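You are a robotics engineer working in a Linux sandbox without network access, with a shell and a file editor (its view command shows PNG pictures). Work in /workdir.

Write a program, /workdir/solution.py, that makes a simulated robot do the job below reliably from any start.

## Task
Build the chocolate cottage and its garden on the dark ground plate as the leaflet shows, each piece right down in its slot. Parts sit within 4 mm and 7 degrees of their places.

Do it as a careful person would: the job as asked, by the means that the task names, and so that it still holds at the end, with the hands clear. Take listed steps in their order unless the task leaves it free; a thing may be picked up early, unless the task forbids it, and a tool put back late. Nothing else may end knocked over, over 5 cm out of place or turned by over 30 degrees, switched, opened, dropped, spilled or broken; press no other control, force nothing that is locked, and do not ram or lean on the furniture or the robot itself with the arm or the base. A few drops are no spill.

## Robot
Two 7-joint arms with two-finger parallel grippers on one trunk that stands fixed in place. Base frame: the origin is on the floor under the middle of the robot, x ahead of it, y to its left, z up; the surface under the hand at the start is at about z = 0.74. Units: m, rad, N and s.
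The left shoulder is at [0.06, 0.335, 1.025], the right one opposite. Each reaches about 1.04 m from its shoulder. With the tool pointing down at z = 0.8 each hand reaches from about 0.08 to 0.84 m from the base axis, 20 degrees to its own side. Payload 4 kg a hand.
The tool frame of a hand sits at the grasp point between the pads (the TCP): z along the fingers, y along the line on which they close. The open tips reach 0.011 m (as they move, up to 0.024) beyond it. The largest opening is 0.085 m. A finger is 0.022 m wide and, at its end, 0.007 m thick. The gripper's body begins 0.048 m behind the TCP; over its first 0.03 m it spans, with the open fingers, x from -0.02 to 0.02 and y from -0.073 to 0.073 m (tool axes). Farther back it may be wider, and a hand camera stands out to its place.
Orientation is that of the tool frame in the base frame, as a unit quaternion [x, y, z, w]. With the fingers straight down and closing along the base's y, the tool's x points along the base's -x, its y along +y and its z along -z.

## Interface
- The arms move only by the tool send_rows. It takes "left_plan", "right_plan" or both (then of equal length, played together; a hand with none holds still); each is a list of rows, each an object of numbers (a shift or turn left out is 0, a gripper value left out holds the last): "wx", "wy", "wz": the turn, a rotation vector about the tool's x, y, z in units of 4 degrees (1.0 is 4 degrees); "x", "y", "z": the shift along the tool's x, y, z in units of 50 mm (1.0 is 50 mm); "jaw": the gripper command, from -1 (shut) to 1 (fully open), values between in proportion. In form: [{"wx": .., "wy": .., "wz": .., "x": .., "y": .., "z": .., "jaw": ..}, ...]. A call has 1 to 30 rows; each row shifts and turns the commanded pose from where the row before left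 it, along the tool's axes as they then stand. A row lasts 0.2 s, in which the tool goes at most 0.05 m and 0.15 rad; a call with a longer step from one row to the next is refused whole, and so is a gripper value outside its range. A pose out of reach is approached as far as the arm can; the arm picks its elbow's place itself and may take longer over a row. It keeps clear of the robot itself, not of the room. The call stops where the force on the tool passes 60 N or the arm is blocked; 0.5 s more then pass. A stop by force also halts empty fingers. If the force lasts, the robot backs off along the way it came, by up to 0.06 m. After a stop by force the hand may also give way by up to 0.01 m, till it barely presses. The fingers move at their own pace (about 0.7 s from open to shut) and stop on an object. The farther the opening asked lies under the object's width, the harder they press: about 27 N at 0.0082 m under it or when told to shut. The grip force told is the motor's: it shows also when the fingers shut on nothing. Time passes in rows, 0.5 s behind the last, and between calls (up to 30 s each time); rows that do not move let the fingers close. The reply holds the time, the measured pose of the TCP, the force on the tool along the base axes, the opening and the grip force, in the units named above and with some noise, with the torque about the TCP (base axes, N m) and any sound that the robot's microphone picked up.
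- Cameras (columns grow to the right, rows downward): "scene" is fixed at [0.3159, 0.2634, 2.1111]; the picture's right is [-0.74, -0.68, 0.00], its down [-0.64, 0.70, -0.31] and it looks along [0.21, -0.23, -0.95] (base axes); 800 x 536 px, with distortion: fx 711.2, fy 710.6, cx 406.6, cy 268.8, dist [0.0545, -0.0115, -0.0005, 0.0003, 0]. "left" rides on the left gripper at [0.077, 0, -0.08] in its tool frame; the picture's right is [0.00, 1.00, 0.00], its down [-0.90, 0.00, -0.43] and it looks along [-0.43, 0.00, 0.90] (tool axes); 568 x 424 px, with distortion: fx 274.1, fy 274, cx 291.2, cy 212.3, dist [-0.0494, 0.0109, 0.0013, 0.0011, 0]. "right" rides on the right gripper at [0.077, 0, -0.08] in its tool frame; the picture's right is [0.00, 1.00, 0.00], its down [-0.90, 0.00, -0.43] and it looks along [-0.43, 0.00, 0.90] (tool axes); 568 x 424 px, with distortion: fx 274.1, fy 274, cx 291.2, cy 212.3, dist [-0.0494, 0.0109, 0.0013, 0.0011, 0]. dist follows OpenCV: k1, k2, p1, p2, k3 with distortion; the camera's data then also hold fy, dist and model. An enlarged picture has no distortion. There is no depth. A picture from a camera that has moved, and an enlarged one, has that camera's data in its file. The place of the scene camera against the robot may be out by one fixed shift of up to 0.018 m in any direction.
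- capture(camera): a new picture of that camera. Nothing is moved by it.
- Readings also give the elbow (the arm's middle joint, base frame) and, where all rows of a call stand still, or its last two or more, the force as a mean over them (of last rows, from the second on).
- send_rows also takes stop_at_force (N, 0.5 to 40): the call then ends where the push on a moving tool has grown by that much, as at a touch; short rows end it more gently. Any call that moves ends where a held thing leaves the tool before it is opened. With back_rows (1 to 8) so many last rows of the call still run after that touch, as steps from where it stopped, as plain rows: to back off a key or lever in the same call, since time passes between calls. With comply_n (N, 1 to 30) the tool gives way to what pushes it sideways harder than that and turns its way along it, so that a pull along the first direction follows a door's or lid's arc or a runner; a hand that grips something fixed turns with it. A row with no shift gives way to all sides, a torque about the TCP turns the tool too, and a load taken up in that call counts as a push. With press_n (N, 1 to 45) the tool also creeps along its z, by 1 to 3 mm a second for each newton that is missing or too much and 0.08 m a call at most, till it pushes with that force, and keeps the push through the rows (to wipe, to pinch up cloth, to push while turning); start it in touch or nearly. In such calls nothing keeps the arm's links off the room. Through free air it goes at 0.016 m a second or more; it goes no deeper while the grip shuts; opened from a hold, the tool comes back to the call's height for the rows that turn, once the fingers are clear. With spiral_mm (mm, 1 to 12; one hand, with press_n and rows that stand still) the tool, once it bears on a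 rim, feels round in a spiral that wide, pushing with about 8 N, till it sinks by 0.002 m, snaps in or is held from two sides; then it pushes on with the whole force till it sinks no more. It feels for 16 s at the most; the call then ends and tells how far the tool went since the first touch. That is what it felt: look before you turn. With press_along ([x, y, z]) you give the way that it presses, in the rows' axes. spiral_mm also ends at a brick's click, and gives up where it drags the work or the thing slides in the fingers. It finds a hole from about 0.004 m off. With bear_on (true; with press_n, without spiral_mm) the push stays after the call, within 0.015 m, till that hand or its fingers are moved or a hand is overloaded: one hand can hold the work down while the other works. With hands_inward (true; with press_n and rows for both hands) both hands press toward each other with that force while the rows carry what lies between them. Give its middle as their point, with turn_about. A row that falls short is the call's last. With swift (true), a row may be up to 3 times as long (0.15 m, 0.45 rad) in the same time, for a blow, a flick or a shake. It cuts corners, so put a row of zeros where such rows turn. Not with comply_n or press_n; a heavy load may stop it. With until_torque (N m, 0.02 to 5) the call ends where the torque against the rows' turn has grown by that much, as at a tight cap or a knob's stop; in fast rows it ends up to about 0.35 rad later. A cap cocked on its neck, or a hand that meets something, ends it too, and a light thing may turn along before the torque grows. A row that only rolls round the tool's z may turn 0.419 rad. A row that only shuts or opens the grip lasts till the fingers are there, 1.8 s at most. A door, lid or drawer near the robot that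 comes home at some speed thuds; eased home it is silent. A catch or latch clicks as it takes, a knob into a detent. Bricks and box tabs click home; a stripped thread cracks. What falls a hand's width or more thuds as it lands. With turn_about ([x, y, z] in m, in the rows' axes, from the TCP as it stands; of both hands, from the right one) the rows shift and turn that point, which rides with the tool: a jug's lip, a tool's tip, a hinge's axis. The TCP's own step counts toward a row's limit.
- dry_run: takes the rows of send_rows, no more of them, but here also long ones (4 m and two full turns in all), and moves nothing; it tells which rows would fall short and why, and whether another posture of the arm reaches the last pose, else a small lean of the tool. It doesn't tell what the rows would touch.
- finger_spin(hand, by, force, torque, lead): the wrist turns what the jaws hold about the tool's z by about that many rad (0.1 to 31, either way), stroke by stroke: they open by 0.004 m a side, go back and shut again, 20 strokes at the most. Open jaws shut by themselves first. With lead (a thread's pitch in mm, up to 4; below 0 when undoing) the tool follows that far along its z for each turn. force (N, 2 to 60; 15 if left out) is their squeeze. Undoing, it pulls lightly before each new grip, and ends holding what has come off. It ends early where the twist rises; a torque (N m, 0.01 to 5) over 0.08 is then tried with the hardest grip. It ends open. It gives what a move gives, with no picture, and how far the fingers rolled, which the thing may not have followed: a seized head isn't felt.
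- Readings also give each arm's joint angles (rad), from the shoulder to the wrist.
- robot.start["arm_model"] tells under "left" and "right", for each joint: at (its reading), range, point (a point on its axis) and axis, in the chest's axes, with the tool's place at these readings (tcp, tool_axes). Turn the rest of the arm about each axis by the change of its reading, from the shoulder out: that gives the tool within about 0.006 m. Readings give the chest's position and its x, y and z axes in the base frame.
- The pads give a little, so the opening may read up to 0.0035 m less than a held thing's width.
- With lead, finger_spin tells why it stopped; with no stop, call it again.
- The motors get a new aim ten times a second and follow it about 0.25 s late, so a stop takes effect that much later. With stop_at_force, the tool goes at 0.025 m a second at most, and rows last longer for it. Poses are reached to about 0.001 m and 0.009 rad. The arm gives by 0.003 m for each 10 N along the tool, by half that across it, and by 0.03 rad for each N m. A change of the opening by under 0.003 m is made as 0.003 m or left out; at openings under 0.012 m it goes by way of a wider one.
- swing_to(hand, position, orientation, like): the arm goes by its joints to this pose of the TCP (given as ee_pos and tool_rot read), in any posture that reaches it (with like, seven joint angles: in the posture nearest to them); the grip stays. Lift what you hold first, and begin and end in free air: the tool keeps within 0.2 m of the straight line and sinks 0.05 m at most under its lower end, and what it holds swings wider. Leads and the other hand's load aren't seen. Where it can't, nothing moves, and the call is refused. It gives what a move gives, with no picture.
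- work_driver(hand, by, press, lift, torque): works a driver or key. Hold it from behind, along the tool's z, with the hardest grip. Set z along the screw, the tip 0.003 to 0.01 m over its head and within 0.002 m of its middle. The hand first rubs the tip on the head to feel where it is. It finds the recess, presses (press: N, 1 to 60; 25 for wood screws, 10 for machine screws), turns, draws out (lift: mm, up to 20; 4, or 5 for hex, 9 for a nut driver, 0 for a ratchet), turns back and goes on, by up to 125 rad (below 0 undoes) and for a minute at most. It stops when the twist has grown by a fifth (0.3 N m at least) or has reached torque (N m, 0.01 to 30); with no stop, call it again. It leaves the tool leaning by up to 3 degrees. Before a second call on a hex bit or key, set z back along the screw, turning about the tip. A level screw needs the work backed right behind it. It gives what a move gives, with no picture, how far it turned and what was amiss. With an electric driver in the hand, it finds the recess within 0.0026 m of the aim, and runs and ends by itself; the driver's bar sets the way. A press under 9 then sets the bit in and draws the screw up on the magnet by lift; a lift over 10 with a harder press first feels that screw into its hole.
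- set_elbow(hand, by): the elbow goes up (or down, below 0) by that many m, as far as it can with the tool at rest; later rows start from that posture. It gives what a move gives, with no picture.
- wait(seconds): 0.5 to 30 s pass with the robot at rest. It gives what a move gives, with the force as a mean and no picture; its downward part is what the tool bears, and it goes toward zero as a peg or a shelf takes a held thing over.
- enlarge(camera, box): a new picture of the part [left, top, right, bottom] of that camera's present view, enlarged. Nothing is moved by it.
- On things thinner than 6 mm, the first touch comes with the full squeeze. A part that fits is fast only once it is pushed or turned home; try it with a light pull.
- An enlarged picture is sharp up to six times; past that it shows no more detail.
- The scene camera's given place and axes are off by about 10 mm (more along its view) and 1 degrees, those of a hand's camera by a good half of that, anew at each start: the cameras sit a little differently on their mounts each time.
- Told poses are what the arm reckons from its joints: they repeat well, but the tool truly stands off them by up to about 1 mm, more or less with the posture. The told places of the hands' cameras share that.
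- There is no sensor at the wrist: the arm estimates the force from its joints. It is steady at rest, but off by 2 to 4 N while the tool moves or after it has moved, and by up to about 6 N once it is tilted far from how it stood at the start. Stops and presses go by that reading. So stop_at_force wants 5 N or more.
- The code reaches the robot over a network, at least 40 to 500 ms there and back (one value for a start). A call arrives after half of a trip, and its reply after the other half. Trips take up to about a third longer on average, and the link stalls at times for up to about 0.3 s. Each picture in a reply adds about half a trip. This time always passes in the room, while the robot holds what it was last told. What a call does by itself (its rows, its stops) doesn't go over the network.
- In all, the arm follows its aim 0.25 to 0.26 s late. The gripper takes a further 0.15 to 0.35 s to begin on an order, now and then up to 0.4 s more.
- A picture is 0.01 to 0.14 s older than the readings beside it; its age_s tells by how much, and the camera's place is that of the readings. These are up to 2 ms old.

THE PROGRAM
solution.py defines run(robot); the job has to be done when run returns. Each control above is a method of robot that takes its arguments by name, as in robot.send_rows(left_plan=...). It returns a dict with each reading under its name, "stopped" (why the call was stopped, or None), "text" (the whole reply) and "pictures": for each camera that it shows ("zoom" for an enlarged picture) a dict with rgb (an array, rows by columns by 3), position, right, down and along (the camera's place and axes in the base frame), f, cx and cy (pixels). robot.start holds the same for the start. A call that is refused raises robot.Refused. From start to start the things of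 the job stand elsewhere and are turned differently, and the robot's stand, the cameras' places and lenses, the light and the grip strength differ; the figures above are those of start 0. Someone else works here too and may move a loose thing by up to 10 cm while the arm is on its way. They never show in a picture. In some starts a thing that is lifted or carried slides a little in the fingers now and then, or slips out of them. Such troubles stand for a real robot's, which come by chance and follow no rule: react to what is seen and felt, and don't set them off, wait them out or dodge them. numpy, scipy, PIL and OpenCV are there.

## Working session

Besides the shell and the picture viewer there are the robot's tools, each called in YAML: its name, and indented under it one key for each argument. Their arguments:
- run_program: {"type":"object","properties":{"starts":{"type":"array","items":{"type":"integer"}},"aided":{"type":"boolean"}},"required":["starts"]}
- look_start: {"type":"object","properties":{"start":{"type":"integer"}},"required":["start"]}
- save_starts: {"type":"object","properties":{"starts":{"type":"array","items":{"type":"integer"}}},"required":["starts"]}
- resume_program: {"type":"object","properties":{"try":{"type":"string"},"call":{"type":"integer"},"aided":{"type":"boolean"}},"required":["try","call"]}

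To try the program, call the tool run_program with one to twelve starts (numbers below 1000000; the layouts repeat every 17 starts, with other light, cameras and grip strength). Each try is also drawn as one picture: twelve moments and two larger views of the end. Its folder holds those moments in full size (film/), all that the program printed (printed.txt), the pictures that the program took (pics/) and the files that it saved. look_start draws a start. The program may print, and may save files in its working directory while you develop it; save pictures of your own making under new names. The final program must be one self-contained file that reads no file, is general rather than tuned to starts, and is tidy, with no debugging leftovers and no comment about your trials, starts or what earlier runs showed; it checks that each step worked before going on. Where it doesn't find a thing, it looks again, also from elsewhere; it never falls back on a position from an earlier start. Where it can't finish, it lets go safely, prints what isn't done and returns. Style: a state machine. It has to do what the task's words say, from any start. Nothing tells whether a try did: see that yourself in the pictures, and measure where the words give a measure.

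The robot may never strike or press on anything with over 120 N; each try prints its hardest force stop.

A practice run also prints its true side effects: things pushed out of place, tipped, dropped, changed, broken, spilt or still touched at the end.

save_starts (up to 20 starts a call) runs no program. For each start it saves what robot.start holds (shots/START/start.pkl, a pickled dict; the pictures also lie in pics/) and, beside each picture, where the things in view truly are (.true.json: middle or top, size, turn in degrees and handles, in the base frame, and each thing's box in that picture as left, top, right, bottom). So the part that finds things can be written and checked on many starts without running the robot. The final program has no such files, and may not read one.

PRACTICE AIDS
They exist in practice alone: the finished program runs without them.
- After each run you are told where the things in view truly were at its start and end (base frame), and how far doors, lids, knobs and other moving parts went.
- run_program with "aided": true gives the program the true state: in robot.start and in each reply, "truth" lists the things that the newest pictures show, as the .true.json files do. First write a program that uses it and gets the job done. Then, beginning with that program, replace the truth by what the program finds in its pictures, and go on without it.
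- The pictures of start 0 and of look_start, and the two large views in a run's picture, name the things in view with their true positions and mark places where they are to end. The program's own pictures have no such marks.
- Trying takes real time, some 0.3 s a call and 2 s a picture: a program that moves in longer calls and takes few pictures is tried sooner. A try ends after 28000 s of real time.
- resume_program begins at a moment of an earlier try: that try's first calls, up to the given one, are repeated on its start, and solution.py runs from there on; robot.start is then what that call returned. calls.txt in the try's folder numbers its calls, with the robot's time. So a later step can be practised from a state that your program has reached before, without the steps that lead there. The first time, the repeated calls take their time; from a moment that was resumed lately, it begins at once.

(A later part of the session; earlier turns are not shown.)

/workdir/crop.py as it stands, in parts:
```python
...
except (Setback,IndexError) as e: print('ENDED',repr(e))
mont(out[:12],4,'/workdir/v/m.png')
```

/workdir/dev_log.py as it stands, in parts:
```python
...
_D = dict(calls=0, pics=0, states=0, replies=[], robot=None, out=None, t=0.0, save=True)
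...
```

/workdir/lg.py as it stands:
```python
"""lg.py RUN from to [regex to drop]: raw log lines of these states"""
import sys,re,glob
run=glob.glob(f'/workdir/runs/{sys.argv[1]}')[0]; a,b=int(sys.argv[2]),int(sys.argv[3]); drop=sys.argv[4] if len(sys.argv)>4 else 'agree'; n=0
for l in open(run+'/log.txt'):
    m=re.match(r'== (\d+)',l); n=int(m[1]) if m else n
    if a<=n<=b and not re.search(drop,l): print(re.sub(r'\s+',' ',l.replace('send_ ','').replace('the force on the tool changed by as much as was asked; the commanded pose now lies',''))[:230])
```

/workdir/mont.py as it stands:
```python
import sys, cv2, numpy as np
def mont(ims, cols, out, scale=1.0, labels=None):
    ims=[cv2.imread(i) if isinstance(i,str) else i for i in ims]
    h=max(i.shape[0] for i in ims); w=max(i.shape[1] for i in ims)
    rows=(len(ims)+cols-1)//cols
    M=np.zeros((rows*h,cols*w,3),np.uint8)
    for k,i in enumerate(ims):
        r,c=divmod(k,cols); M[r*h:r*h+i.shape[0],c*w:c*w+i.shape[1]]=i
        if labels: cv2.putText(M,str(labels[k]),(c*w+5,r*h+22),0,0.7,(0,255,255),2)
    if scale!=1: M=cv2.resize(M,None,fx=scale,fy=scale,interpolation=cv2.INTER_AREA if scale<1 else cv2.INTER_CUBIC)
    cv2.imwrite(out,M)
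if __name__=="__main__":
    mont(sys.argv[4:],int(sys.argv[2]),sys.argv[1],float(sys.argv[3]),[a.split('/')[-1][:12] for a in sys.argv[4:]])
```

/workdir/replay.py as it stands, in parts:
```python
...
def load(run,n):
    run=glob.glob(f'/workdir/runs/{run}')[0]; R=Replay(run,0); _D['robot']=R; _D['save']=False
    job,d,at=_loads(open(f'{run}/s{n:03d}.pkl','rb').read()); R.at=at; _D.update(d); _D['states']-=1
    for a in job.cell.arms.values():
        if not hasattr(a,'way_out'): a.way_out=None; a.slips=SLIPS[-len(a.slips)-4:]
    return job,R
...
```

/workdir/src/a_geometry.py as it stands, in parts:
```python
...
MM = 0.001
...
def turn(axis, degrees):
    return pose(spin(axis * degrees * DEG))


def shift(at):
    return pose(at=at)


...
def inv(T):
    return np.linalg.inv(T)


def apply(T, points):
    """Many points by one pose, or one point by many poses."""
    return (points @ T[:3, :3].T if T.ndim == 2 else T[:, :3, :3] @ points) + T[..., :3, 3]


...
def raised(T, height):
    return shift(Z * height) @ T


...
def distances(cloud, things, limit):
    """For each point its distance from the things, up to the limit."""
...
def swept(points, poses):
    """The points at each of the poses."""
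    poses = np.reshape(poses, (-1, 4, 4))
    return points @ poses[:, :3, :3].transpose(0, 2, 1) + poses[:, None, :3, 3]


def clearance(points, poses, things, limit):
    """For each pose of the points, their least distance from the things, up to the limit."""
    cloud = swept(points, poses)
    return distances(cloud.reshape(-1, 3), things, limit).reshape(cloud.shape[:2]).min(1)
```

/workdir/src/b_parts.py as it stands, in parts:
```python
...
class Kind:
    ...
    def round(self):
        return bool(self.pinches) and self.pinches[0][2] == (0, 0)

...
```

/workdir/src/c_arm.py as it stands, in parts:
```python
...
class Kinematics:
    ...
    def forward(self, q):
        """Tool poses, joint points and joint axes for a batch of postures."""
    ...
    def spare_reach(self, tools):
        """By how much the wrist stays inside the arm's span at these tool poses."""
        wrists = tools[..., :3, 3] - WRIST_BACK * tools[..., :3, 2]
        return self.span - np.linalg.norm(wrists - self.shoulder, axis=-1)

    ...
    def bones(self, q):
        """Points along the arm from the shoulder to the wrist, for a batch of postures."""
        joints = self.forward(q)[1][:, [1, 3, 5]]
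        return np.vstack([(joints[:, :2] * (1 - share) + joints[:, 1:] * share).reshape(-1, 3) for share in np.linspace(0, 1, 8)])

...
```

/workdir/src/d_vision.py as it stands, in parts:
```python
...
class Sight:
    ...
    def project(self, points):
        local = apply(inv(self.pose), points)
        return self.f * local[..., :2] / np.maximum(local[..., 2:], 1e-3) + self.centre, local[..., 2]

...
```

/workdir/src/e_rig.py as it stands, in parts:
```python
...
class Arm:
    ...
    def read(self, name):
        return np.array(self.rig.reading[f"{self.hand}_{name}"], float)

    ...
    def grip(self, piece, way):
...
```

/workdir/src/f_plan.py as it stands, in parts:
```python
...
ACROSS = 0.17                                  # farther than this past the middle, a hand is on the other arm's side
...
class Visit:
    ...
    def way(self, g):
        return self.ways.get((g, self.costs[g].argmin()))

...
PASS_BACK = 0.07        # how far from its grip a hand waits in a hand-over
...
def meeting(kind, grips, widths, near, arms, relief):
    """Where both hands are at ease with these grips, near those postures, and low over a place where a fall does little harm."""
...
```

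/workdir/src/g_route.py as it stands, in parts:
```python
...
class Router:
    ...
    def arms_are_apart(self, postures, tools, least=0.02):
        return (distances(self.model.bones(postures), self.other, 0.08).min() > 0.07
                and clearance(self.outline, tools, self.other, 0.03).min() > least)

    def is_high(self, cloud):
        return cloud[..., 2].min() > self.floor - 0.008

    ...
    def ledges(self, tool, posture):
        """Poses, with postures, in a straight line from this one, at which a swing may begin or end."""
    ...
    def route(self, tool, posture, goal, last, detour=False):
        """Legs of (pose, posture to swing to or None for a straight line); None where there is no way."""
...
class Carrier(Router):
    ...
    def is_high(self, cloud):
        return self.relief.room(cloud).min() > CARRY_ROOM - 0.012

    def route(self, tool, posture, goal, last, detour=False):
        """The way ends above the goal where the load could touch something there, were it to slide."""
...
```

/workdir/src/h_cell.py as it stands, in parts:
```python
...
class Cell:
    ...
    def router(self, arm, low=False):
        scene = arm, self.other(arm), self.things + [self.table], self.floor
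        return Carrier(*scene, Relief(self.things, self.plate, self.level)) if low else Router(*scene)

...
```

```bash
cd /workdir && python3 sm.py '016_*' | grep -E "wall|upper" | cut -c1-260; python3 - <<'E'
import json
t=json.load(open('/workdir/shots/0/pics/000_scene.true.json')) if 0 else None
import glob
f=glob.glob('/workdir/shots/0/**/*.true.json',recursive=True)
print(f)
d=json.load(open(f[0]))
for x in (d if isinstance(d,list) else d.get('things',d)): print({k:v for k,v in x.items() if k in('name','size')})
E
```

```text
19 right wall t259: 2.0 l w8 30 0 83 -> l w8 30 0 116 3.4 | 116/0.4 A 65/0.6 I 12/0.8 A 12/0.6 I -0/0.4 SEAT[ 0.06 0.12 -0.11 -0.02 0.04 0. ]
29 left wall t330: 1.2 l w8 30 0 72 -> l w8 30 0 116 1.3 | 116/2.2 A 64/0.5 I 11/0.8 A 11/0.7 I 0/0.2 SEAT[ 0.1 0.13 -0.06 0. 0.02 0.01]
18 right wall t207: 1.7 l w8 30 0 83 -> l w8 30 0 116 3.4 | 113/1.6 A 64/0.9 64/0.5 I 12/1.1 A 11/0.5 I -0/0.5 SEAT[ 0.08 -0.07 -0.08 -0.09 0.03 -0.22]
28 left wall t286: 1.2 l w8 30 0 72 -> l w8 30 0 116 1.7 | 116/1.5 A 64/0.4 I 11/1.1 A 12/0.8 12/0.8 I -0/0.1 SEAT[ 0.02 0.03 -0.1 -0.12 0.04 -0.1 ]
18 right wall t214: 2.4 l w8 45 0 83 -> l w8 45 0 116 5.3 | 114/2.2 A 64/0.5 I 11/0.7 A 12/0.5 I -0/0.6 SEAT[ 0.22 -0.08 -0.1 0.06 0.05 0.04]
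28 left wall t297: 1.4 l w8 30 0 72 -> l w8 30 0 116 2.0 | 116/2.0 A 64/0.4 I 11/0.6 A I 0/0.4 SEAT[-0.06 -0.23 -0.06 0.01 -0.01 0.02]
19 right wall t245: 1.2 l w8 15 0 83 -> l w8 15 0 116 2.6 | 115/0.8 A 65/1.4 65/0.2 I 12/0.2 A I -0/0.5 SEAT[-0.11 -0.12 -0.13 -0. -0.04 0.05]
29 left wall t314: 0.8 l w8 15 0 72 -> l w8 15 0 116 0.7 | 116/1.1 A 64/1.0 65/0.6 I 11/1.7 A 12/0.6 I -0/0.7 SEAT[ 0.11 0.32 -0.18 0.05 -0.01 -0.01]
133 upper tree half t1212: 2.7 r w6 30 0 70 -> r w6 30 0 127 2.2 | 127/1.7 A 89/1.6 90/0.8 I 46/0.3 A I 11/1.1 A 11/0.3 I -0/0.2 SEAT[ 0.09 0.16 -0.14 0. 0.05 -0.21]
19 right wall t269: 1.5 l w8 30 0 83 -> l w8 30 0 116 3.3 | 116/1.9 A 64/0.5 I 11/1.5 A 11/0.6 I -0/0.3 SEAT[ 0.13 0.18 -0.04 -0.09 0.05 0.06]
29 left wall t343: 1.1 l w8 30 0 72 -> l w8 30 0 116 1.9 |* !!31 SETBACK the side wall slipped out of the left hand 32RECOVER
33 left wall t368: 34SURVEY
35 left wall t374: 4.8 l w63 0 0 70 -> r w8 15 0 116 2.6 | 117/1.0 A 65/0.5 I 12/1.0 A 12/0.3 I -0/0.6 SEAT[-0.27 -0.12 -0.13 -0.01 -0. 0.15]
18 right wall t218: 1.4 l w8 30 0 83 -> l w8 30 0 116 3.7 | 113/3.3 A 64/1.1 65/0.2 I 12/1.0 A 12/0.3 I -0/0.8 SEAT[ 0.13 0.23 -0.07 -0.07 0.05 -0.06]
28 left wall t290: 1.0 l w8 15 0 72 -> l w8 15 0 116 2.3 | 116/2.3 A 64/1.1 64/0.5 I 11/0.7 A 12/0.9 11/0.5 I -0/0.6 SEAT[ 0.07 0.11 -0.01 -0.05 -0.02 0.38]
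18 right wall t209: 1.8 l w8 30 0 83 -> l w8 30 0 116 3.8 | 116/1.2 A 65/0.3 I 11/1.2 A 11/0.7 I -0/0.3 SEAT[ 0.08 -0.05 -0.14 -0.05 0.03 -0. ]
28 left wall t292: 1.2 l w8 30 0 72 -> l w8 30 0 116 2.0 | 112/1.7 A 64/0.9 64/0.8 I 12/0.8 A 12/0.9 11/0.2 I -0/0.2 SEAT[ 0.26 0.3 -0.06 0.12 -0.23 0.47]
18 right wall t209: 2.3 l w8 45 0 83 -> l w8 45 0 116 4.2 | 115/0.4 A 64/0.4 I 10/1.5 A 11/0.7 I -0/0.5 SEAT[ 0.05 -0.04 -0.15 0.04 0.01 0.09]
28 left wall t296: 1.3 l w8 30 0 72 -> l w8 30 0 116 0.9 | 116/1.1 A 65/0.3 I 11/1.1 A 12/0.8 11/0.6 I -0/0.5 SEAT[-0.16 0.05 -0.09 -0.01 0.05 -0.1 ]
['/workdir/shots/0/pics/000_scene.true.json', '/workdir/shots/0/pics/000_right.true.json', '/workdir/shots/0/pics/000_left.true.json']
{'name': 'chocolate ground plate', 'size': [0.264, 0.204, 0.017]}
{'name': 'chocolate gable', 'size': [0.107, 0.008, 0.096]}
{'name': 'chocolate gable', 'size': [0.107, 0.008, 0.096]}
{'name': 'chocolate side wall', 'size': [0.082, 0.008, 0.063]}
{'name': 'chocolate side wall', 'size': [0.082, 0.008, 0.063]}
{'name': 'pink chocolate door', 'size': [0.026, 0.006, 0.052]}
{'name': 'chocolate chimney', 'size': [0.02, 0.02, 0.111]}
{'name': 'toadstool stalk', 'size': [0.014, 0.014, 0.033]}
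{'name': 'lower tree half', 'size': [0.054, 0.006, 0.087]}
{'name': 'upper tree half', 'size': [0.054, 0.006, 0.101]}
{'name': 'chocolate fence', 'size': [0.046, 0.006, 0.037]}
{'name': 'chocolate fence', 'size': [0.046, 0.006, 0.037]}
{'name': 'chocolate fence', 'size': [0.046, 0.006, 0.037]}
{'name': 'chocolate roof', 'size': [0.058, 0.116, 0.018]}
{'name': 'chocolate roof', 'size': [0.058, 0.116, 0.018]}
{'name': 'wafer roll', 'size': [0.011, 0.011, 0.11]}
```

```bash
cd /workdir && cat > /tmp/t20.py <<'E'
import sys; A=sys.argv[1:]; sys.argv=['x']
exec(open('/workdir/replay.py').read().split("if __name__")[0])
for run,st in (('017_start10',62),('017_start11',39),('017_start11',47),('017_start12',53)):
    job,R=load(run,st)
    for at in (R.at-1,R.at+2):
        tr=[r['truth'] for c,r in R.replies[:at+1] if not isinstance(r,str) and r.get('truth')][-1]
        pl=[t for t in tr if 'plate' in t['name']][0]
        P=shift(np.array(pl['centre']))@turn(Z,pl['yaw'])
        print(run,st,at,'plate',pl['centre'],pl['yaw'])
        for t in tr:
            if 'gable' in t['name'] or 'wall' in t['name']:
                c=apply(inv(P),np.array(t['centre']))*1000
                if abs(c[0])<100 and abs(c[1])<100: print('   ',t['name'],c,round((t['yaw']-pl['yaw']+90)%180-90,1),t['tilt'], {k:v for k,v in t.items() if k not in('name','centre','yaw','tilt','size','box')})
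E
OMP_NUM_THREADS=1 python3 /tmp/t20.py
```

```text
017_start10 62 306 plate [0.669, -0.074, 0.748] -93.0
    chocolate gable [  5.25 -23.76  48.  ] 0.0 0 {'foot_top_z': [0.748, 0.844]}
    chocolate gable [ 5.43 68.38 48.  ] 0.0 0 {'foot_top_z': [0.748, 0.844]}
    chocolate side wall [-29.22  22.5   96.  ] -90.0 1 {'foot_top_z': [0.812, 0.875]}
    chocolate side wall [38.9  22.07 31.  ] -90.0 0 {'foot_top_z': [0.748, 0.811]}
017_start10 62 309 plate [0.669, -0.074, 0.748] -93.0
    chocolate gable [  5.25 -23.76  48.  ] 0.0 0 {'foot_top_z': [0.748, 0.844]}
    chocolate gable [ 5.22 72.37 48.  ] 0.0 6 {'foot_top_z': [0.748, 0.844]}
    chocolate side wall [-30.43  26.44  80.  ] -90.0 15 {'foot_top_z': [0.787, 0.87]}
    chocolate side wall [38.9  22.07 31.  ] -90.0 0 {'foot_top_z': [0.748, 0.811]}
017_start11 39 247 plate [0.663, -0.052, 0.748] -101.0
    chocolate gable [  5.75 -24.35  48.  ] 0.0 0 {'foot_top_z': [0.748, 0.844]}
    chocolate gable [ 5.27 67.24 48.  ] 0.0 0 {'foot_top_z': [0.748, 0.844]}
    chocolate side wall [40.52 22.14 96.  ] -90.0 0 {'foot_top_z': [0.812, 0.876]}
017_start11 39 250 plate [0.663, -0.052, 0.748] -101.0
    chocolate gable [  5.75 -24.35  48.  ] 0.0 0 {'foot_top_z': [0.748, 0.844]}
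    chocolate gable [ 5.27 67.24 48.  ] 0.0 0 {'foot_top_z': [0.748, 0.844]}
    chocolate side wall [40.33 23.12 91.  ] -90.0 1 {'foot_top_z': [0.807, 0.871]}
017_start11 47 283 plate [0.663, -0.052, 0.748] -101.0
    chocolate gable [  5.75 -24.35  48.  ] 0.0 0 {'foot_top_z': [0.748, 0.844]}
    chocolate gable [ 5.27 67.24 48.  ] 0.0 0 {'foot_top_z': [0.748, 0.844]}
    chocolate side wall [39.73 20.97 96.  ] -89.0 0 {'foot_top_z': [0.812, 0.876]}
017_start11 47 286 plate [0.663, -0.052, 0.748] -101.0
    chocolate gable [  4.77 -24.54  48.  ] 0.0 1 {'foot_top_z': [0.748, 0.844]}
    chocolate gable [ 5.27 67.24 48.  ] 0.0 0 {'foot_top_z': [0.748, 0.844]}
    chocolate side wall [39.73 20.97 41.  ] -89.0 1 {'foot_top_z': [0.758, 0.821]}
017_start12 53 288 plate [0.669, -0.032, 0.748] -95.0
    chocolate gable [  5.08 -23.65  48.  ] 0.0 0 {'foot_top_z': [0.748, 0.844]}
    chocolate gable [ 5.12 67.7  48.  ] 0.0 0 {'foot_top_z': [0.748, 0.844]}
    chocolate side wall [39.19 22.5  96.  ] -90.0 0 {'foot_top_z': [0.812, 0.876]}
017_start12 53 291 plate [0.669, -0.032, 0.748] -95.0
    chocolate gable [  5.08 -23.65  48.  ] 0.0 0 {'foot_top_z': [0.748, 0.844]}
    chocolate gable [ 5.12 67.7  48.  ] 0.0 0 {'foot_top_z': [0.748, 0.844]}
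    chocolate side wall [39.19 22.5  43.  ] -90.0 0 {'foot_top_z': [0.759, 0.822]}
```

```bash
cd /workdir && python3 lg.py 017_start10 40 49 | head -50; python3 lg.py 017_start12 16 28 | head -60
```

```text
== 40 HAND_OVER [right wall] call 226 t 572 cpu 86 
 227 l n2 [700.2 427.7 882.8] F [ 1. -2. -1.] open 62.4 20.5 t 573 
 228 swing l n0 [711.5 406.1 880. ] F [ 0. -2. -2.] open 62.4 20.3 t 576 dq 0.02 
 229 swing l n0 [717.5 340.7 956.2] F [-1. -2. -3.] open 62.4 20.6 t 578 dq 0.04 
 230 swing l n0 [716.8 224.7 955.8] F [-1. -4. -1.] open 62.4 20.5 t 580 dq 0.00 
 231 swing l n0 [714. 62.2 956. ] F [-1. -4. -1.] open 62.4 20.3 t 584 dq 0.03 
 232 l n3 [713.7 62. 890.2] F [-1. -3. -3.] open 62.4 20.1 t 585 
 SETBACK the hands find no way to meet 
== 41 RECOVER [right wall] call 232 t 585 cpu 86 
== 42 CHOOSE [right wall] call 232 t 585 cpu 86 
 PLAN 3.4 left - -> right w8 tilt 15 back 0 rise 116 MEET [753. 68. 901.] cpu 1.8 
== 43 HAND_OVER [right wall] call 232 t 585 cpu 88 
 233 swing l n0 [714.4 61.9 890.8] F [-1. -3. -3.] open 62.4 20.3 t 589 dq 0.05 
 SETBACK the hands find no way to meet 
== 44 RECOVER [right wall] call 233 t 589 cpu 88 
== 45 CHOOSE [right wall] call 233 t 589 cpu 88 
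 PLAN 3.8 left - -> right w8 tilt 15 back 0 rise 116 MEET [753. 68. 901.] cpu 1.9 
== 46 HAND_OVER [right wall] call 233 t 589 cpu 90 
 234 swing l n0 [713.4 62. 880.2] F [-1. -3. -2.] open 62.4 21.0 t 593 dq 0.01 
 235 swing l n0 [713.7 61.5 890.7] F [-2. -2. -2.] open 62.4 20.5 t 595 dq 0.01 
 SETBACK the hands find no way to meet 
== 47 RECOVER [right wall] call 235 t 595 cpu 90 
== 48 CHOOSE [right wall] call 235 t 595 cpu 90 
 PLAN 3.9 left - -> right w8 tilt 15 back 0 rise 116 MEET [753. 68. 901.] cpu 1.9 
== 49 HAND_OVER [right wall] call 235 t 595 cpu 92 
 236 swing l n0 [712.2 61.8 880.6] F [-1. -3. -4.] open 62.4 20.6 t 600 dq 0.01 
 237 swing l n0 [714.1 62.1 890.4] F [ 0. -3. -1.] open 62.4 20.4 t 602 dq 0.10 
 238 swing r n0 [ 565.9 -79.8 1054.4] F [ 3. -3. 0.] open 85.3 0.1 t 612 dq 0.01 
 239 r n6 [663.4 -30.7 943.4] F [ 2. -2. 0.] open 85.3 0.0 t 614 
 242 r n1 jaw [663.5 -30.9 943.4] F [ 2. -2. 0.] open 19.6 0.0 t 617 
 243 r n1 [678.9 -12.9 932.4] F [ 2. -3. 0.] open 19.6 0.1 t 618 
 244 r n12 [706.1 18.4 917. ] F [ 2. -2. 1.] open 19.6 0.1 t 621 
 245 r n1 jaw [706.3 18. 917.5] F [ 1. -1. 1.] open 8.0 20.6 t 623 
 246 l n1 jaw [714.2 61.9 890.4] F [ 0. -2. -1.] open 74.8 0.0 t 624 
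 247 l n12 [671.1 111.2 915.4] F [ 0. -2. -2.] open 74.8 0.1 t 627 
== 16 CHOOSE [front gable] call 114 t 256 cpu 27 
 PLAN 4.3 left w76 tilt 36 back 0 rise 88 -> right w8 tilt 30 back 0 rise 116 MEET [636. 55. 893.] cpu 2.1 
== 17 LOCATE [front gable] call 114 t 256 cpu 29 
 115 swing r n0 [ 399.7 -400.3 1020. ] F [ 1. 1. -0.] open 85.0 0.0 t 264 dq 0.01 
 SETBACK the left arm finds no free way 
== 18 RECOVER [front gable] call 115 t 264 cpu 29 
== 19 CHOOSE [front gable] call 115 t 264 cpu 29 
 PLAN 5.1 left w76 tilt 51 back 0 rise 88 -> right w8 tilt 30 back 0 rise 116 MEET [645. 58. 856.] cpu 3.3 
== 20 LOCATE [front gable] call 115 t 264 cpu 32 
 SETBACK the left arm finds no free way 
== 21 RECOVER [front gable] call 115 t 264 cpu 33 
== 22 CHOOSE [front gable] call 115 t 264 cpu 33 
 PLAN 4.7 left w76 tilt 21 back 0 rise 88 -> right w8 tilt 30 back 0 rise 116 MEET [674. 48. 817.] cpu 4.5 
== 23 LOCATE [front gable] call 115 t 264 cpu 37 
 116 swing l n0 [ 677. 348. 1005.5] F [ 1. 1. -1.] open 83.9 0.1 t 280 dq 0.03 
 117 l n6 [786.7 350. 893.9] F [-0. 0. -1.] open 83.5 0.0 t 282 
 AT gable [818.6 349.4 750.5] yaw -92.2 tilt 99.3 
 TRUE chocolate gable [819. 349. 751.] -92.0 99 
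== 24 PICK [front gable] call 118 t 282 cpu 37 
 119 l n2 [803. 349.8 853.3] F [ 1. -0. 1.] open 83.5 0.2 t 283 
 120 l n13 [801.1 349.7 804.1] F [ 0. -0. -1.] open 83.5 0.0 t 286 
 122 l n10 [802.8 349.8 765.4] F [ 1. -0. -0.] open 83.5 0.0 t 289 
 123 l n1 [802.8 349.7 765.4] F [ 1. -0. -0.] open 83.5 0.1 t 290 
 124 l n1 [801.9 350.4 764.4] F [ 0. 0. -0.] open 83.5 0.1 t 291 
 125 l n1 jaw [802.4 350.1 765.3] F [1. 1. 2.] open 74.9 35.2 t 293 
 126 l n4 [801.8 350.1 784.6] F [ 0. -0. -2.] open 74.9 34.6 t 294 
 127 l n3 [802.5 349.1 852.8] F [ 1. 2. -2.] open 74.9 34.7 t 295 
== 25 HAND_OVER [front gable] call 127 t 295 cpu 37 
 128 l n3 [802.6 349.4 935. ] F [ 0. -2. -2.] open 74.9 35.1 t 296 
 129 swing l n0 [741.9 237.5 946.6] F [-1. 0. -2.] open 74.9 35.2 t 299 dq 0.01 
 130 swing l n0 [705.7 150.3 946.5] F [-1. 1. -1.] open 74.9 35.5 t 302 dq 0.01 
 131 swing l n0 [682.6 84.1 918.6] F [-1. 1. -1.] open 74.9 35.0 t 306 dq 0.00 
 132 swing l n0 [666. 30. 861.7] F [-1. 1. 0.] open 74.9 34.6 t 309 dq 0.00 
 133 l n1 [666.7 28.5 842.2] F [-1. 0. -0.] open 74.9 34.2 t 310 
 SETBACK the hands find no way to meet 
== 26 RECOVER [front gable] call 133 t 310 cpu 38 
== 27 CHOOSE [front gable] call 133 t 310 cpu 38 
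 PLAN 3.0 left - -> right w8 tilt 30 back 0 rise 116 MEET [674. 48. 817.] cpu 0.6 
== 28 HAND_OVER [front gable] call 133 t 310 cpu 38 
 134 swing l n0 [665.8 29.2 841.7] F [-1. 1. -2.] open 74.9 34.3 t 312 dq 0.04 
 135 swing r n0 [ 530.2 -132.2 1041.4] F [ 5. -2. -0.] open 85.0 0.1 t 319 dq 0.04 
 136 r n7 [630.3 -88.7 886.1] F [ 3. -2. 2.] open 85.0 0.1 t 322 
 139 r n1 jaw [630. -88.7 886.4] F [ 1. -1. 2.] open 19.9 0.0 t 324 
 140 r n1 [641.7 -68.5 880.8] F [ 5. -3. 2.] open 19.9 0.0 t 324 
 141 r n12 [662.4 -28.8 868.4] F [ 5. -2. 2.] open 19.9 0.2 t 327 
 142 r n1 jaw [662.6 -29.2 868.3] F [ 6. -3. 2.] open 8.2 35.8 t 329 
 143 l n1 jaw [666. 29.6 841.9] F [-2. 1. -0.] open 85.0 0.1 t 330 
 144 l n12 [634.5 88.1 860.7] F [-0. -0. 1.] open 85.0 0.0 t 332 
```

```bash
cd /workdir && cat > /tmp/t21.py <<'E'
import sys; A=sys.argv[1:]; sys.argv=['x']
exec(open('/workdir/replay.py').read().split("if __name__")[0])
def explain(cell,arm,goal,last,apart=0.02):
    r=cell.router(arm)
    print('  goal',goal[:3,3]*1000,'z',goal[:3,2],'q',last,'from',arm.tool[:3,3]*1000,arm.joints)
    print('  hems',-arm.side*goal[1,3]>ACROSS,'apart',r.arms_are_apart(last,[goal],apart), distances(r.model.bones(last), r.other, 0.08).min(), clearance(r.outline,[goal],r.other,0.03).min())
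    a,b=r.ledges(arm.tool,arm.joints),r.ledges(goal,last); print('  ledges',len(a),len(b))
    def why(a,b):
        postures = np.linspace(a, b, 3 + int(np.abs(b - a).max() / 0.07))
        tools = r.model.forward(postures)[0]
        places, cloud = tools[:, :3, 3], swept(r.envelope, tools)
        sinks = min(places[0, 2], places[-1, 2]) - places[:, 2].min()
        strays = cdist(places, np.linspace(places[0], places[-1], 20)).min(1).max()
        bulges = cloud[..., 0].max() - max(cloud[[0, -1], :, 0].max(), 0.8)
        return [n for n,v in dict(sinks=sinks<.04,strays=strays<.17,bulges=bulges<.025,high=r.is_high(cloud),near=cloud[...,0].min()>.17,apart=r.arms_are_apart(postures,tools)).items() if not v]
    for (o,qa) in a:
        for (k,qb) in b:
            rest=r.model.rest((qa[6]+qb[6])/2)
            print('   ',np.round(o[:3,3]*1000),np.round(k[:3,3]*1000),why(qa,qb),'| rest',why(qa,rest),why(rest,qb))
    print('  route',r.route(arm.tool,arm.joints,goal,last) is not None)
if A[0]=='a':
  for run,st in (('017_start10',41),('017_start12',26)):
    job,R=load(run,st); p=job.plan; cell=job.cell
    offered=p.piece.pose; print(run)
    explain(cell,p.placer,offered@p.place.grip@shift(-PASS_BACK*Z),p.meeting.postures[p.placer.hand][0],3*MM)
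else:
  for run,st in (('017_start12',18),('017_start12',21)):
    job,R=load(run,st); p=job.plan; cell=job.cell; way=p.pick; arm=p.picker; piece=p.piece
    tool = way.tool(piece.kind, piece.pose); hover = raised(tool @ shift(-0.045 * Z), way.rise)
    if arm.model.spare_reach(hover) < 0.012: hover = raised(tool @ shift(-way.back * Z), way.rise)
    print(run); explain(cell,arm,hover,way.posture)
E
OMP_NUM_THREADS=1 python3 /tmp/t21.py a | cut -c1-220;OMP_NUM_THREADS=1 python3 /tmp/t21.py b | cut -c1-220
```

```text
017_start10
  goal [664.   -31.19 942.63] z [ 0.61  0.71 -0.35] q [-0.21  0.85 -0.59  1.94 -2.45  0.6  -0.31] from [ 400.1 -400.  1019.6] [-1.22  0.59 -1.58  1.78  0.59  1.4  -1.9 ]
  hems False apart True 0.08 0.029689734233109256
  ledges 5 5
    [ 400. -400. 1020.] [664. -31. 945.] ['strays'] | rest [] ['strays']
    [ 400. -400. 1020.] [619. -54. 945.] ['strays'] | rest [] ['strays']
    [ 400. -400. 1020.] [619. -54. 995.] ['strays'] | rest [] ['strays']
    [ 400. -400. 1020.] [548. -89. 965.] ['strays'] | rest [] ['strays']
    [ 400. -400. 1020.] [ 566.  -80. 1055.] ['strays'] | rest [] ['strays']
    [ 351. -391. 1020.] [664. -31. 945.] ['strays'] | rest [] ['strays']
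    [ 351. -391. 1020.] [619. -54. 945.] ['strays'] | rest [] ['strays']
    [ 351. -391. 1020.] [619. -54. 995.] ['strays'] | rest [] ['strays']
    [ 351. -391. 1020.] [548. -89. 965.] ['strays'] | rest [] ['strays']
    [ 351. -391. 1020.] [ 566.  -80. 1055.] ['strays'] | rest [] ['strays']
    [ 351. -391. 1070.] [664. -31. 945.] ['strays'] | rest [] ['strays']
    [ 351. -391. 1070.] [619. -54. 945.] ['strays'] | rest [] ['strays']
    [ 351. -391. 1070.] [619. -54. 995.] ['strays'] | rest [] ['strays']
    [ 351. -391. 1070.] [548. -89. 965.] ['strays'] | rest [] ['strays']
    [ 351. -391. 1070.] [ 566.  -80. 1055.] ['strays'] | rest [] ['strays']
    [ 272. -376. 1040.] [664. -31. 945.] ['strays'] | rest [] ['strays']
    [ 272. -376. 1040.] [619. -54. 945.] ['strays'] | rest [] ['strays']
    [ 272. -376. 1040.] [619. -54. 995.] ['strays'] | rest [] ['strays']
    [ 272. -376. 1040.] [548. -89. 965.] ['strays', 'near'] | rest [] ['strays']
    [ 272. -376. 1040.] [ 566.  -80. 1055.] ['strays'] | rest [] ['strays']
    [ 292. -379. 1130.] [664. -31. 945.] ['strays'] | rest [] ['strays']
    [ 292. -379. 1130.] [619. -54. 945.] ['strays'] | rest [] ['strays']
    [ 292. -379. 1130.] [619. -54. 995.] ['strays'] | rest [] ['strays']
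    [ 292. -379. 1130.] [548. -89. 965.] ['strays'] | rest [] ['strays']
    [ 292. -379. 1130.] [ 566.  -80. 1055.] ['strays'] | rest [] ['strays']
  route False
017_start12
  goal [631.64 -89.36 887.57] z [ 0.46  0.85 -0.27] q [-0.29  0.99 -0.35  1.9  -1.86  0.93  2.22] from [ 399.9 -400.1 1019.9] [-1.21  0.64 -1.64  1.78  0.64  1.44  1.95]
  hems False apart True 0.08 0.03
  ledges 5 5
    [ 400. -400. 1020.] [632. -89. 932.] ['strays'] | rest [] ['strays']
    [ 400. -400. 1020.] [ 586. -109.  932.] ['strays'] | rest [] ['strays']
    [ 400. -400. 1020.] [ 586. -109.  982.] ['strays'] | rest [] ['strays']
    [ 400. -400. 1020.] [ 512. -141.  952.] ['strays'] | rest [] ['strays']
    [ 400. -400. 1020.] [ 531. -133. 1042.] ['strays'] | rest [] ['strays']
    [ 351. -391. 1020.] [632. -89. 932.] ['strays'] | rest [] ['strays']
    [ 351. -391. 1020.] [ 586. -109.  932.] ['strays'] | rest [] ['strays']
    [ 351. -391. 1020.] [ 586. -109.  982.] ['strays'] | rest [] ['strays']
    [ 351. -391. 1020.] [ 512. -141.  952.] ['strays'] | rest [] ['strays']
    [ 351. -391. 1020.] [ 531. -133. 1042.] ['strays'] | rest [] ['strays']
    [ 351. -391. 1070.] [632. -89. 932.] ['strays'] | rest [] ['strays']
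    [ 351. -391. 1070.] [ 586. -109.  932.] ['strays'] | rest [] ['strays']
    [ 351. -391. 1070.] [ 586. -109.  982.] ['strays'] | rest [] ['strays']
    [ 351. -391. 1070.] [ 512. -141.  952.] ['strays'] | rest [] ['strays']
    [ 351. -391. 1070.] [ 531. -133. 1042.] ['strays'] | rest [] ['strays']
    [ 272. -376. 1040.] [632. -89. 932.] ['strays'] | rest [] ['strays']
    [ 272. -376. 1040.] [ 586. -109.  932.] ['strays', 'near'] | rest [] ['strays']
    [ 272. -376. 1040.] [ 586. -109.  982.] ['strays'] | rest [] ['strays']
    [ 272. -376. 1040.] [ 512. -141.  952.] ['strays', 'near'] | rest [] ['strays']
    [ 272. -376. 1040.] [ 531. -133. 1042.] ['strays', 'near'] | rest [] ['strays']
    [ 292. -380. 1130.] [632. -89. 932.] ['strays'] | rest [] ['strays']
    [ 292. -380. 1130.] [ 586. -109.  932.] ['strays'] | rest [] ['strays']
    [ 292. -380. 1130.] [ 586. -109.  982.] ['strays'] | rest [] ['strays']
    [ 292. -380. 1130.] [ 512. -141.  952.] ['strays'] | rest [] ['strays']
    [ 292. -380. 1130.] [ 531. -133. 1042.] ['strays'] | rest [] ['strays']
  route False
017_start12
  goal [781.63 350.27 888.59] z [ 0.58 -0.01 -0.81] q [-0.47  1.06 -0.89  1.35  1.36  0.64 -0.83] from [748.5 349.1 909.8] [ 0.28  0.99  0.87  0.92 -0.75  1.31 -2.76]
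  hems False apart True 0.08 0.03
  ledges 5 5
    [748. 349. 910.] [782. 350. 895.] ['sinks', 'strays', 'high'] | rest ['sinks', 'high'] []
    [748. 349. 910.] [732. 349. 895.] ['sinks', 'strays', 'high'] | rest ['sinks', 'high'] []
    [748. 349. 910.] [732. 349. 945.] ['sinks', 'strays', 'high'] | rest ['sinks', 'high'] []
    [748. 349. 910.] [652. 348. 915.] ['sinks', 'strays', 'high'] | rest ['sinks', 'high'] []
    [748. 349. 910.] [ 672.  348. 1005.] ['sinks', 'high'] | rest ['sinks', 'high'] []
    [699. 348. 910.] [782. 350. 895.] ['sinks', 'high'] | rest ['sinks', 'high'] []
    [699. 348. 910.] [732. 349. 895.] ['sinks', 'strays', 'high'] | rest ['sinks', 'high'] []
    [699. 348. 910.] [732. 349. 945.] ['sinks', 'high'] | rest ['sinks', 'high'] []
    [699. 348. 910.] [652. 348. 915.] ['sinks', 'strays', 'high'] | rest ['sinks', 'high'] []
    [699. 348. 910.] [ 672.  348. 1005.] ['sinks', 'high'] | rest ['sinks', 'high'] []
    [699. 348. 960.] [782. 350. 895.] ['sinks', 'strays', 'high'] | rest ['sinks', 'high'] []
    [699. 348. 960.] [732. 349. 895.] ['sinks', 'strays', 'high'] | rest ['sinks', 'high'] []
    [699. 348. 960.] [732. 349. 945.] ['sinks', 'strays', 'high'] | rest ['sinks', 'high'] []
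    [699. 348. 960.] [652. 348. 915.] ['sinks', 'strays', 'high'] | rest ['sinks', 'high'] []
    [699. 348. 960.] [ 672.  348. 1005.] ['sinks', 'high'] | rest ['sinks', 'high'] []
    [619. 347. 930.] [782. 350. 895.] ['sinks', 'high'] | rest ['sinks', 'high'] []
    [619. 347. 930.] [732. 349. 895.] ['sinks', 'high'] | rest ['sinks', 'high'] []
    [619. 347. 930.] [732. 349. 945.] ['sinks', 'high'] | rest ['sinks', 'high'] []
    [619. 347. 930.] [652. 348. 915.] ['sinks', 'strays', 'high'] | rest ['sinks', 'high'] []
    [619. 347. 930.] [ 672.  348. 1005.] ['sinks', 'high'] | rest ['sinks', 'high'] []
    [ 639.  347. 1020.] [782. 350. 895.] ['sinks', 'high'] | rest ['sinks'] []
    [ 639.  347. 1020.] [732. 349. 895.] ['sinks', 'strays', 'high'] | rest ['sinks'] []
    [ 639.  347. 1020.] [732. 349. 945.] ['sinks', 'strays', 'high'] | rest ['sinks'] []
    [ 639.  347. 1020.] [652. 348. 915.] ['sinks', 'strays', 'high'] | rest ['sinks'] []
    [ 639.  347. 1020.] [ 672.  348. 1005.] ['sinks', 'high'] | rest ['sinks'] []
  route False
017_start12
  goal [771.79 350.75 879.93] z [ 0.77 -0.02 -0.63] q [-0.48  1.02 -0.75  1.62  2.28  0.46 -1.79] from [748.5 349.1 909.8] [ 0.28  0.99  0.87  0.92 -0.75  1.31 -2.76]
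  hems False apart True 0.08 0.03
  ledges 5 5
    [748. 349. 910.] [772. 351. 895.] ['sinks', 'strays', 'high'] | rest ['sinks', 'high'] []
    [748. 349. 910.] [722. 350. 895.] ['sinks', 'strays', 'high'] | rest ['sinks', 'high'] []
    [748. 349. 910.] [722. 350. 945.] ['sinks', 'strays', 'high'] | rest ['sinks', 'high'] []
    [748. 349. 910.] [642. 348. 915.] ['sinks', 'strays', 'high'] | rest ['sinks', 'high'] []
    [748. 349. 910.] [ 662.  348. 1005.] ['strays', 'high'] | rest ['sinks', 'high'] []
    [699. 348. 910.] [772. 351. 895.] ['sinks', 'strays', 'high'] | rest ['sinks', 'high'] []
    [699. 348. 910.] [722. 350. 895.] ['sinks', 'strays', 'high'] | rest ['sinks', 'high'] []
    [699. 348. 910.] [722. 350. 945.] ['sinks', 'strays', 'high'] | rest ['sinks', 'high'] []
    [699. 348. 910.] [642. 348. 915.] ['sinks', 'strays', 'high'] | rest ['sinks', 'high'] []
    [699. 348. 910.] [ 662.  348. 1005.] ['sinks', 'strays', 'high'] | rest ['sinks', 'high'] []
    [699. 348. 960.] [772. 351. 895.] ['sinks', 'strays', 'high'] | rest ['sinks', 'high'] []
    [699. 348. 960.] [722. 350. 895.] ['sinks', 'strays', 'high'] | rest ['sinks', 'high'] []
    [699. 348. 960.] [722. 350. 945.] ['sinks', 'strays', 'high'] | rest ['sinks', 'high'] []
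    [699. 348. 960.] [642. 348. 915.] ['sinks', 'strays', 'high'] | rest ['sinks', 'high'] []
    [699. 348. 960.] [ 662.  348. 1005.] ['sinks', 'strays', 'high'] | rest ['sinks', 'high'] []
    [619. 347. 930.] [772. 351. 895.] ['sinks', 'strays', 'high'] | rest ['sinks', 'high'] []
    [619. 347. 930.] [722. 350. 895.] ['sinks', 'strays', 'high'] | rest ['sinks', 'high'] []
    [619. 347. 930.] [722. 350. 945.] ['sinks', 'strays', 'high'] | rest ['sinks', 'high'] []
    [619. 347. 930.] [642. 348. 915.] ['sinks', 'strays', 'high'] | rest ['sinks', 'high'] []
    [619. 347. 930.] [ 662.  348. 1005.] ['sinks', 'strays', 'high'] | rest ['sinks', 'high'] []
    [ 639.  347. 1020.] [772. 351. 895.] ['sinks', 'strays', 'high'] | rest ['sinks'] []
    [ 639.  347. 1020.] [722. 350. 895.] ['sinks', 'strays', 'high'] | rest ['sinks'] []
    [ 639.  347. 1020.] [722. 350. 945.] ['sinks', 'strays', 'high'] | rest ['sinks'] []
    [ 639.  347. 1020.] [642. 348. 915.] ['sinks', 'strays', 'high'] | rest ['sinks'] []
    [ 639.  347. 1020.] [ 662.  348. 1005.] ['sinks', 'strays'] | rest ['sinks'] []
  route False
```

```bash
cd /workdir && python3 lg.py 017_start13 12 16 'zzz' | cut -c1-170 | head -70
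```

```text
== 12 PICK [front gable] call 90 t 221 cpu 30 
 91 l n1 [726.6 291. 936.9] F [ 0. 2. -0.] open 85.0 0.0 t 223 
 92 l n30 [725.6 290.9 818.1] F [-1. -0. -1.] open 85.0 0.1 t 230 
 93 l n3 [725.9 290.9 806.4] F [ 0. -1. -0.] open 85.0 0.0 t 232 
 agree gable 0.97 n74 pic43 
 95 l n10 [744.1 286.9 775.5] F [-0. -0. 0.] open 85.0 0.1 t 235 
 96 l n1 jaw [743.8 287.2 776.3] F [-1. -0. 0.] open 74.9 30.4 t 237 
 97 l n4 [744.3 287.6 795.6] F [-1. 0. -1.] open 74.9 30.6 t 239 
 98 l n4 [743.5 286.8 905.7] F [-0. -0. -2.] open 74.9 30.2 t 242 
 INJECT gable [753.7 284.6 920.9] yaw 78.1 tilt 0.3 
 99 l n4 jaw [777.4 289. 927.1] F [-1. 1. -1.] open 83.9 0.1 t 244 heard: thud 
 101 l n1 jaw [777.4 288.9 926.9] F [-1. 0. -1.] open 83.9 0.0 t 247 
 102 l n2 [777.1 287.8 977.6] F [-0. 1. -0.] open 83.9 0.0 t 248 
 SETBACK the gable was let fall 
== 13 RECOVER [front gable] call 102 t 248 cpu 30 
== 14 CHOOSE [front gable] call 102 t 248 cpu 30 
== 15 SURVEY [front gable] call 102 t 248 cpu 30 
 103 swing l n0 [743. 365. 950.] F [0. 1. 1.] open 83.9 0.2 t 254 dq 0.01 
 105 swing l n0 [712.1 156.7 907.4] F [-0. -0. 0.] open 83.9 0.0 t 265 dq 0.00 
 107 swing l n0 [587.5 290.9 957. ] F [-0. 0. -2.] open 83.9 0.0 t 270 dq 0.01 
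 108 l n3 [637.8 286.6 906.5] F [ 2. -0. -0.] open 83.9 0.0 t 271 
 110 swing l n0 [ 400.2 400.6 1020.2] F [ 0. 0. -0.] open 83.9 0.1 t 280 dq 0.04 
 111 swing l n0 [725.7 371. 906.6] F [-1. 1. -2.] open 83.9 0.1 t 286 dq 0.01 
 113 l n3 [675.7 367. 956.3] F [-2. 0. -1.] open 83.9 0.0 t 289 
 114 swing l n0 [721.6 195.6 948.3] F [-0. 0. -1.] open 83.9 0.1 t 300 dq 0.08 
 116 swing l n0 [724.4 109.9 906.7] F [-0. 0. 0.] open 83.9 0.1 t 304 dq 0.01 
 118 swing l n0 [595.1 232.7 969. ] F [-0. 1. -1.] open 83.9 0.0 t 309 dq 0.01 
 120 swing l n0 [601. 389.7 906.1] F [-1. 1. -1.] open 83.9 0.0 t 319 dq 0.02 
 122 r n3 [ 717.5 -105.3 942.3] F [2. 1. 1.] open 85.0 0.1 t 321 
 123 swing r n0 [562.9 61.2 959.1] F [ 1. -2. 0.] open 85.0 0.1 t 335 dq 0.09 
 124 r n3 [602.5 91.4 909.1] F [ 2. -0. 1.] open 85.0 0.1 t 337 
 126 swing l n0 [411.2 442.4 989.2] F [-0. 0. 0.] open 83.9 0.0 t 346 dq 0.03 
 128 swing l n0 [ 337.9 539.9 1039.6] F [-0. 0. -1.] open 83.9 0.1 t 356 dq 0.11 
 129 l n3 [378.7 570.3 990.7] F [ 0. -1. -1.] open 83.9 0.1 t 358 
 131 swing l n0 [ 484.4 566. 1015.4] F [-0. 1. 1.] open 83.9 0.1 t 362 dq 0.04 
 agree gable 0.29 n78 pic55 
 agree gable 0.29 n59 pic55 
 agree gable 0.54 n109 pic55 
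 agree gable 0.57 n49 pic55 
 agree gable 0.27 n30 pic55 
 133 swing l n0 [ 415.5 419.2 1004.4] F [ 1. -1. 0.] open 83.9 0.0 t 371 dq 0.03 
 135 swing l n0 [ 340.9 518.4 1054.3] F [-1. 1. -0.] open 83.9 0.0 t 380 dq 0.04 
 136 l n3 [ 383.9 546.9 1004.1] F [-0. -0. -1.] open 83.9 0.1 t 382 
 138 swing l n0 [487.7 602.6 990.2] F [-2. 0. -1.] open 83.9 0.0 t 388 dq 0.06 
 agree gable 0.57 n35 pic58 
 agree gable 0.81 n31 pic58 
 agree gable 0.77 n35 pic58 
 agree gable 0.29 n51 pic58 
 agree gable 0.11 n169 pic58 
 agree house rack 0.93 n345 pic58 [-0.2 -0.1 -0.2 0.1 -0. -0.1] [-0. 0.4 -0. -0. 0.1 0. ] [ 0.1 -0.1 -0.1 0.1 0.1 -0.1] [0. 0. 0. 0. 0. 0.] [-0.2 0. 0. 0. 0.1 0.1] [-0.1 
 agree chimney top 0.93 n14 pic58 
 agree side wall 0.99 n158 pic58 
 agree chimney 0.99 n68 pic58 
 ground plate [699.6 -61.6 747.3] yaw -94.4 tilt 0.0 
 house rack [669.9 245.9 744.8] yaw -101.5 tilt 0.0 
 garden rack [ 606.8 -343.7 744.8] yaw -103.1 tilt 0.0 
 roof [ 862. -384.1 747.5] yaw -93.7 tilt 0.0 
 roof [ 786. -255.6 747.5] yaw -99.9 tilt 0.0 
 wafer roll [ 652. -502.9 744.3] yaw 99.4 tilt 90.0 
 toadstool hat [871.2 112.6 748.4] yaw -1.1 tilt 0.0 
 chimney top [872.5 201.9 747.9] yaw 0.5 tilt 0.0 
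 gable [310.1 612.5 934.8] yaw 81.2 tilt 73.5 
 level 0.7387630972893217 [-1.36 -0.38 -6.9 -0.28 0.62 0.23] [ 2.15 -3.77 -6.63 -0.26 0.29 0.05] 
== 16 CHOOSE [front gable] call 139 t 388 cpu 42 
 PLAN 1.8 left w8 tilt 22 back 35 rise 70 -> left w8 tilt 60 back 0 rise 116 cpu 5.7 
```

```bash
cd /workdir && cat > /tmp/t22.py <<'E'
import sys; A=sys.argv[1:]; sys.argv=['x']
exec(open('/workdir/replay.py').read().split("if __name__")[0])
job,R=load(A[0],int(A[1]))
_lp=likely_poses; ims=[]
def likely_poses(views,kind,low,high):
    r=_lp(views,kind,low,high)
    print('box',low*1000,high*1000)
    for s,T in r[:6]: print('   %.3f'%s,apply(T,kind.shape.middle)*1000,'tilt',np.degrees(np.arccos(T[2,2])).round())
    for v in views:
        im=np.clip(v.rgb*1.3,0,255).astype(np.uint8)[...,::-1].copy()
        for k,(s,T) in enumerate(r[:3]):
            for p in v.project(apply(T,kind.shape.corners))[0]:
                if abs(p).max()<3000: cv2.circle(im,tuple(p.astype(int)),2,[(0,255,0),(0,255,255),(255,0,255)][k],-1)
        ims.append(im)
    return r
_D['quiet']=True
try: job.state=getattr(job,job.state.name.lower())()
except (Setback,IndexError) as e: print('ENDED',repr(e))
mont(ims[:int(A[2]) if len(A)>2 else 9],3,'/workdir/v/m.png',0.8)
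E
OMP_NUM_THREADS=1 python3 /tmp/t22.py 017_start13 15 12 | grep -v swing | grep -v send_ | cut -c1-150 | head -50; cat mont.py
```

```text
== 15 SURVEY [front gable] call 102 t 0 cpu 0
box [587.31  85.64 738.76] [987.31 485.64 878.76]
   0.273 [860.06 387.34 742.49] tilt 92.0
   0.223 [855.97 384.22 742.14] tilt 90.0
   0.223 [849.6  391.33 742.85] tilt 90.0
   0.212 [857.21 391.88 742.96] tilt 91.0
   0.204 [851.05 385.37 742.46] tilt 91.0
   0.197 [848.68 389.32 743.68] tilt 89.0
box [600.    40.   738.76] [1000.    440.    878.76]
   0.272 [859.42 387.49 743.18] tilt 92.0
   0.210 [856.84 384.71 741.84] tilt 89.0
   0.208 [858.3  391.8  742.34] tilt 92.0
   0.206 [850.43 390.52 742.51] tilt 92.0
   0.201 [850.33 386.1  742.18] tilt 89.0
box [400.    40.   738.76] [800.   440.   878.76]
   0.125 [463.54 524.19 883.38] tilt 77.0
   0.122 [458.35 497.84 899.68] tilt 51.0
   0.122 [453.91 510.88 888.78] tilt 156.0
   0.122 [459.93 498.69 882.48] tilt 168.0
   0.119 [479.21 465.14 892.17] tilt 65.0
   0.119 [457.69 505.09 896.05] tilt 15.0
box [387.55 448.19 807.38] [539.54 600.19 959.37]
   0.021 [311.57 498.17 977.23] tilt 83.0
   0.018 [ 339.56  460.31 1010.68] tilt 167.0
   0.014 [ 353.39  466.73 1013.03] tilt 136.0
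   0.014 [322.98 508.65 993.66] tilt 93.0
   0.013 [ 359.88  456.49 1023.07] tilt 152.0
   0.012 [333.51 513.86 991.6 ] tilt 48.0
      agree gable 0.29 n78 pic55
      agree gable 0.29 n59 pic55
      agree gable 0.54 n109 pic55
      agree gable 0.57 n49 pic55
      agree gable 0.27 n30 pic55
box [382.35 421.84 823.68] [534.35 573.84 975.67]
   0.043 [324.37 602.99 949.38] tilt 36.0
   0.042 [310.38 613.4  936.53] tilt 73.0
   0.036 [312.43 589.09 950.84] tilt 68.0
   0.035 [327.45 600.46 943.4 ] tilt 85.0
   0.018 [320.6  564.09 967.76] tilt 126.0
   0.017 [329.94 570.47 980.13] tilt 38.0
      agree gable 0.57 n35 pic58
      agree gable 0.29 n51 pic58
      agree gable 0.11 n169 pic58
    ground plate [699.6 -61.6 747.3] yaw -94.4 tilt 0.0
    house rack [669.9 245.9 744.8] yaw -101.5 tilt 0.0
    garden rack [ 606.8 -343.7  744.8] yaw -103.1 tilt 0.0
    roof [ 862.  -384.1  747.5] yaw -93.7 tilt 0.0
    roof [ 786.  -255.6  747.5] yaw -99.9 tilt 0.0
    wafer roll [ 652.  -502.9  744.3] yaw 99.4 tilt 90.0
    toadstool hat [871.2 112.6 748.4] yaw -1.1 tilt 0.0
import sys, cv2, numpy as np
def mont(ims, cols, out, scale=1.0, labels=None):
    ims=[cv2.imread(i) if isinstance(i,str) else i for i in ims]
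    h=max(i.shape[0] for i in ims); w=max(i.shape[1] for i in ims)
    rows=(len(ims)+cols-1)//cols
    M=np.zeros((rows*h,cols*w,3),np.uint8)
    for k,i in enumerate(ims):
        r,c=divmod(k,cols); M[r*h:r*h+i.shape[0],c*w:c*w+i.shape[1]]=i
        if labels: cv2.putText(M,str(labels[k]),(c*w+5,r*h+22),0,0.7,(0,255,255),2)
    if scale!=1: M=cv2.resize(M,None,fx=scale,fy=scale,interpolation=cv2.INTER_AREA if scale<1 else cv2.INTER_CUBIC)
    cv2.imwrite(out,M)
if __name__=="__main__":
    mont(sys.argv[4:],int(sys.argv[2]),sys.argv[1],float(sys.argv[3]),[a.split('/')[-1][:12] for a in sys.argv[4:]])
```

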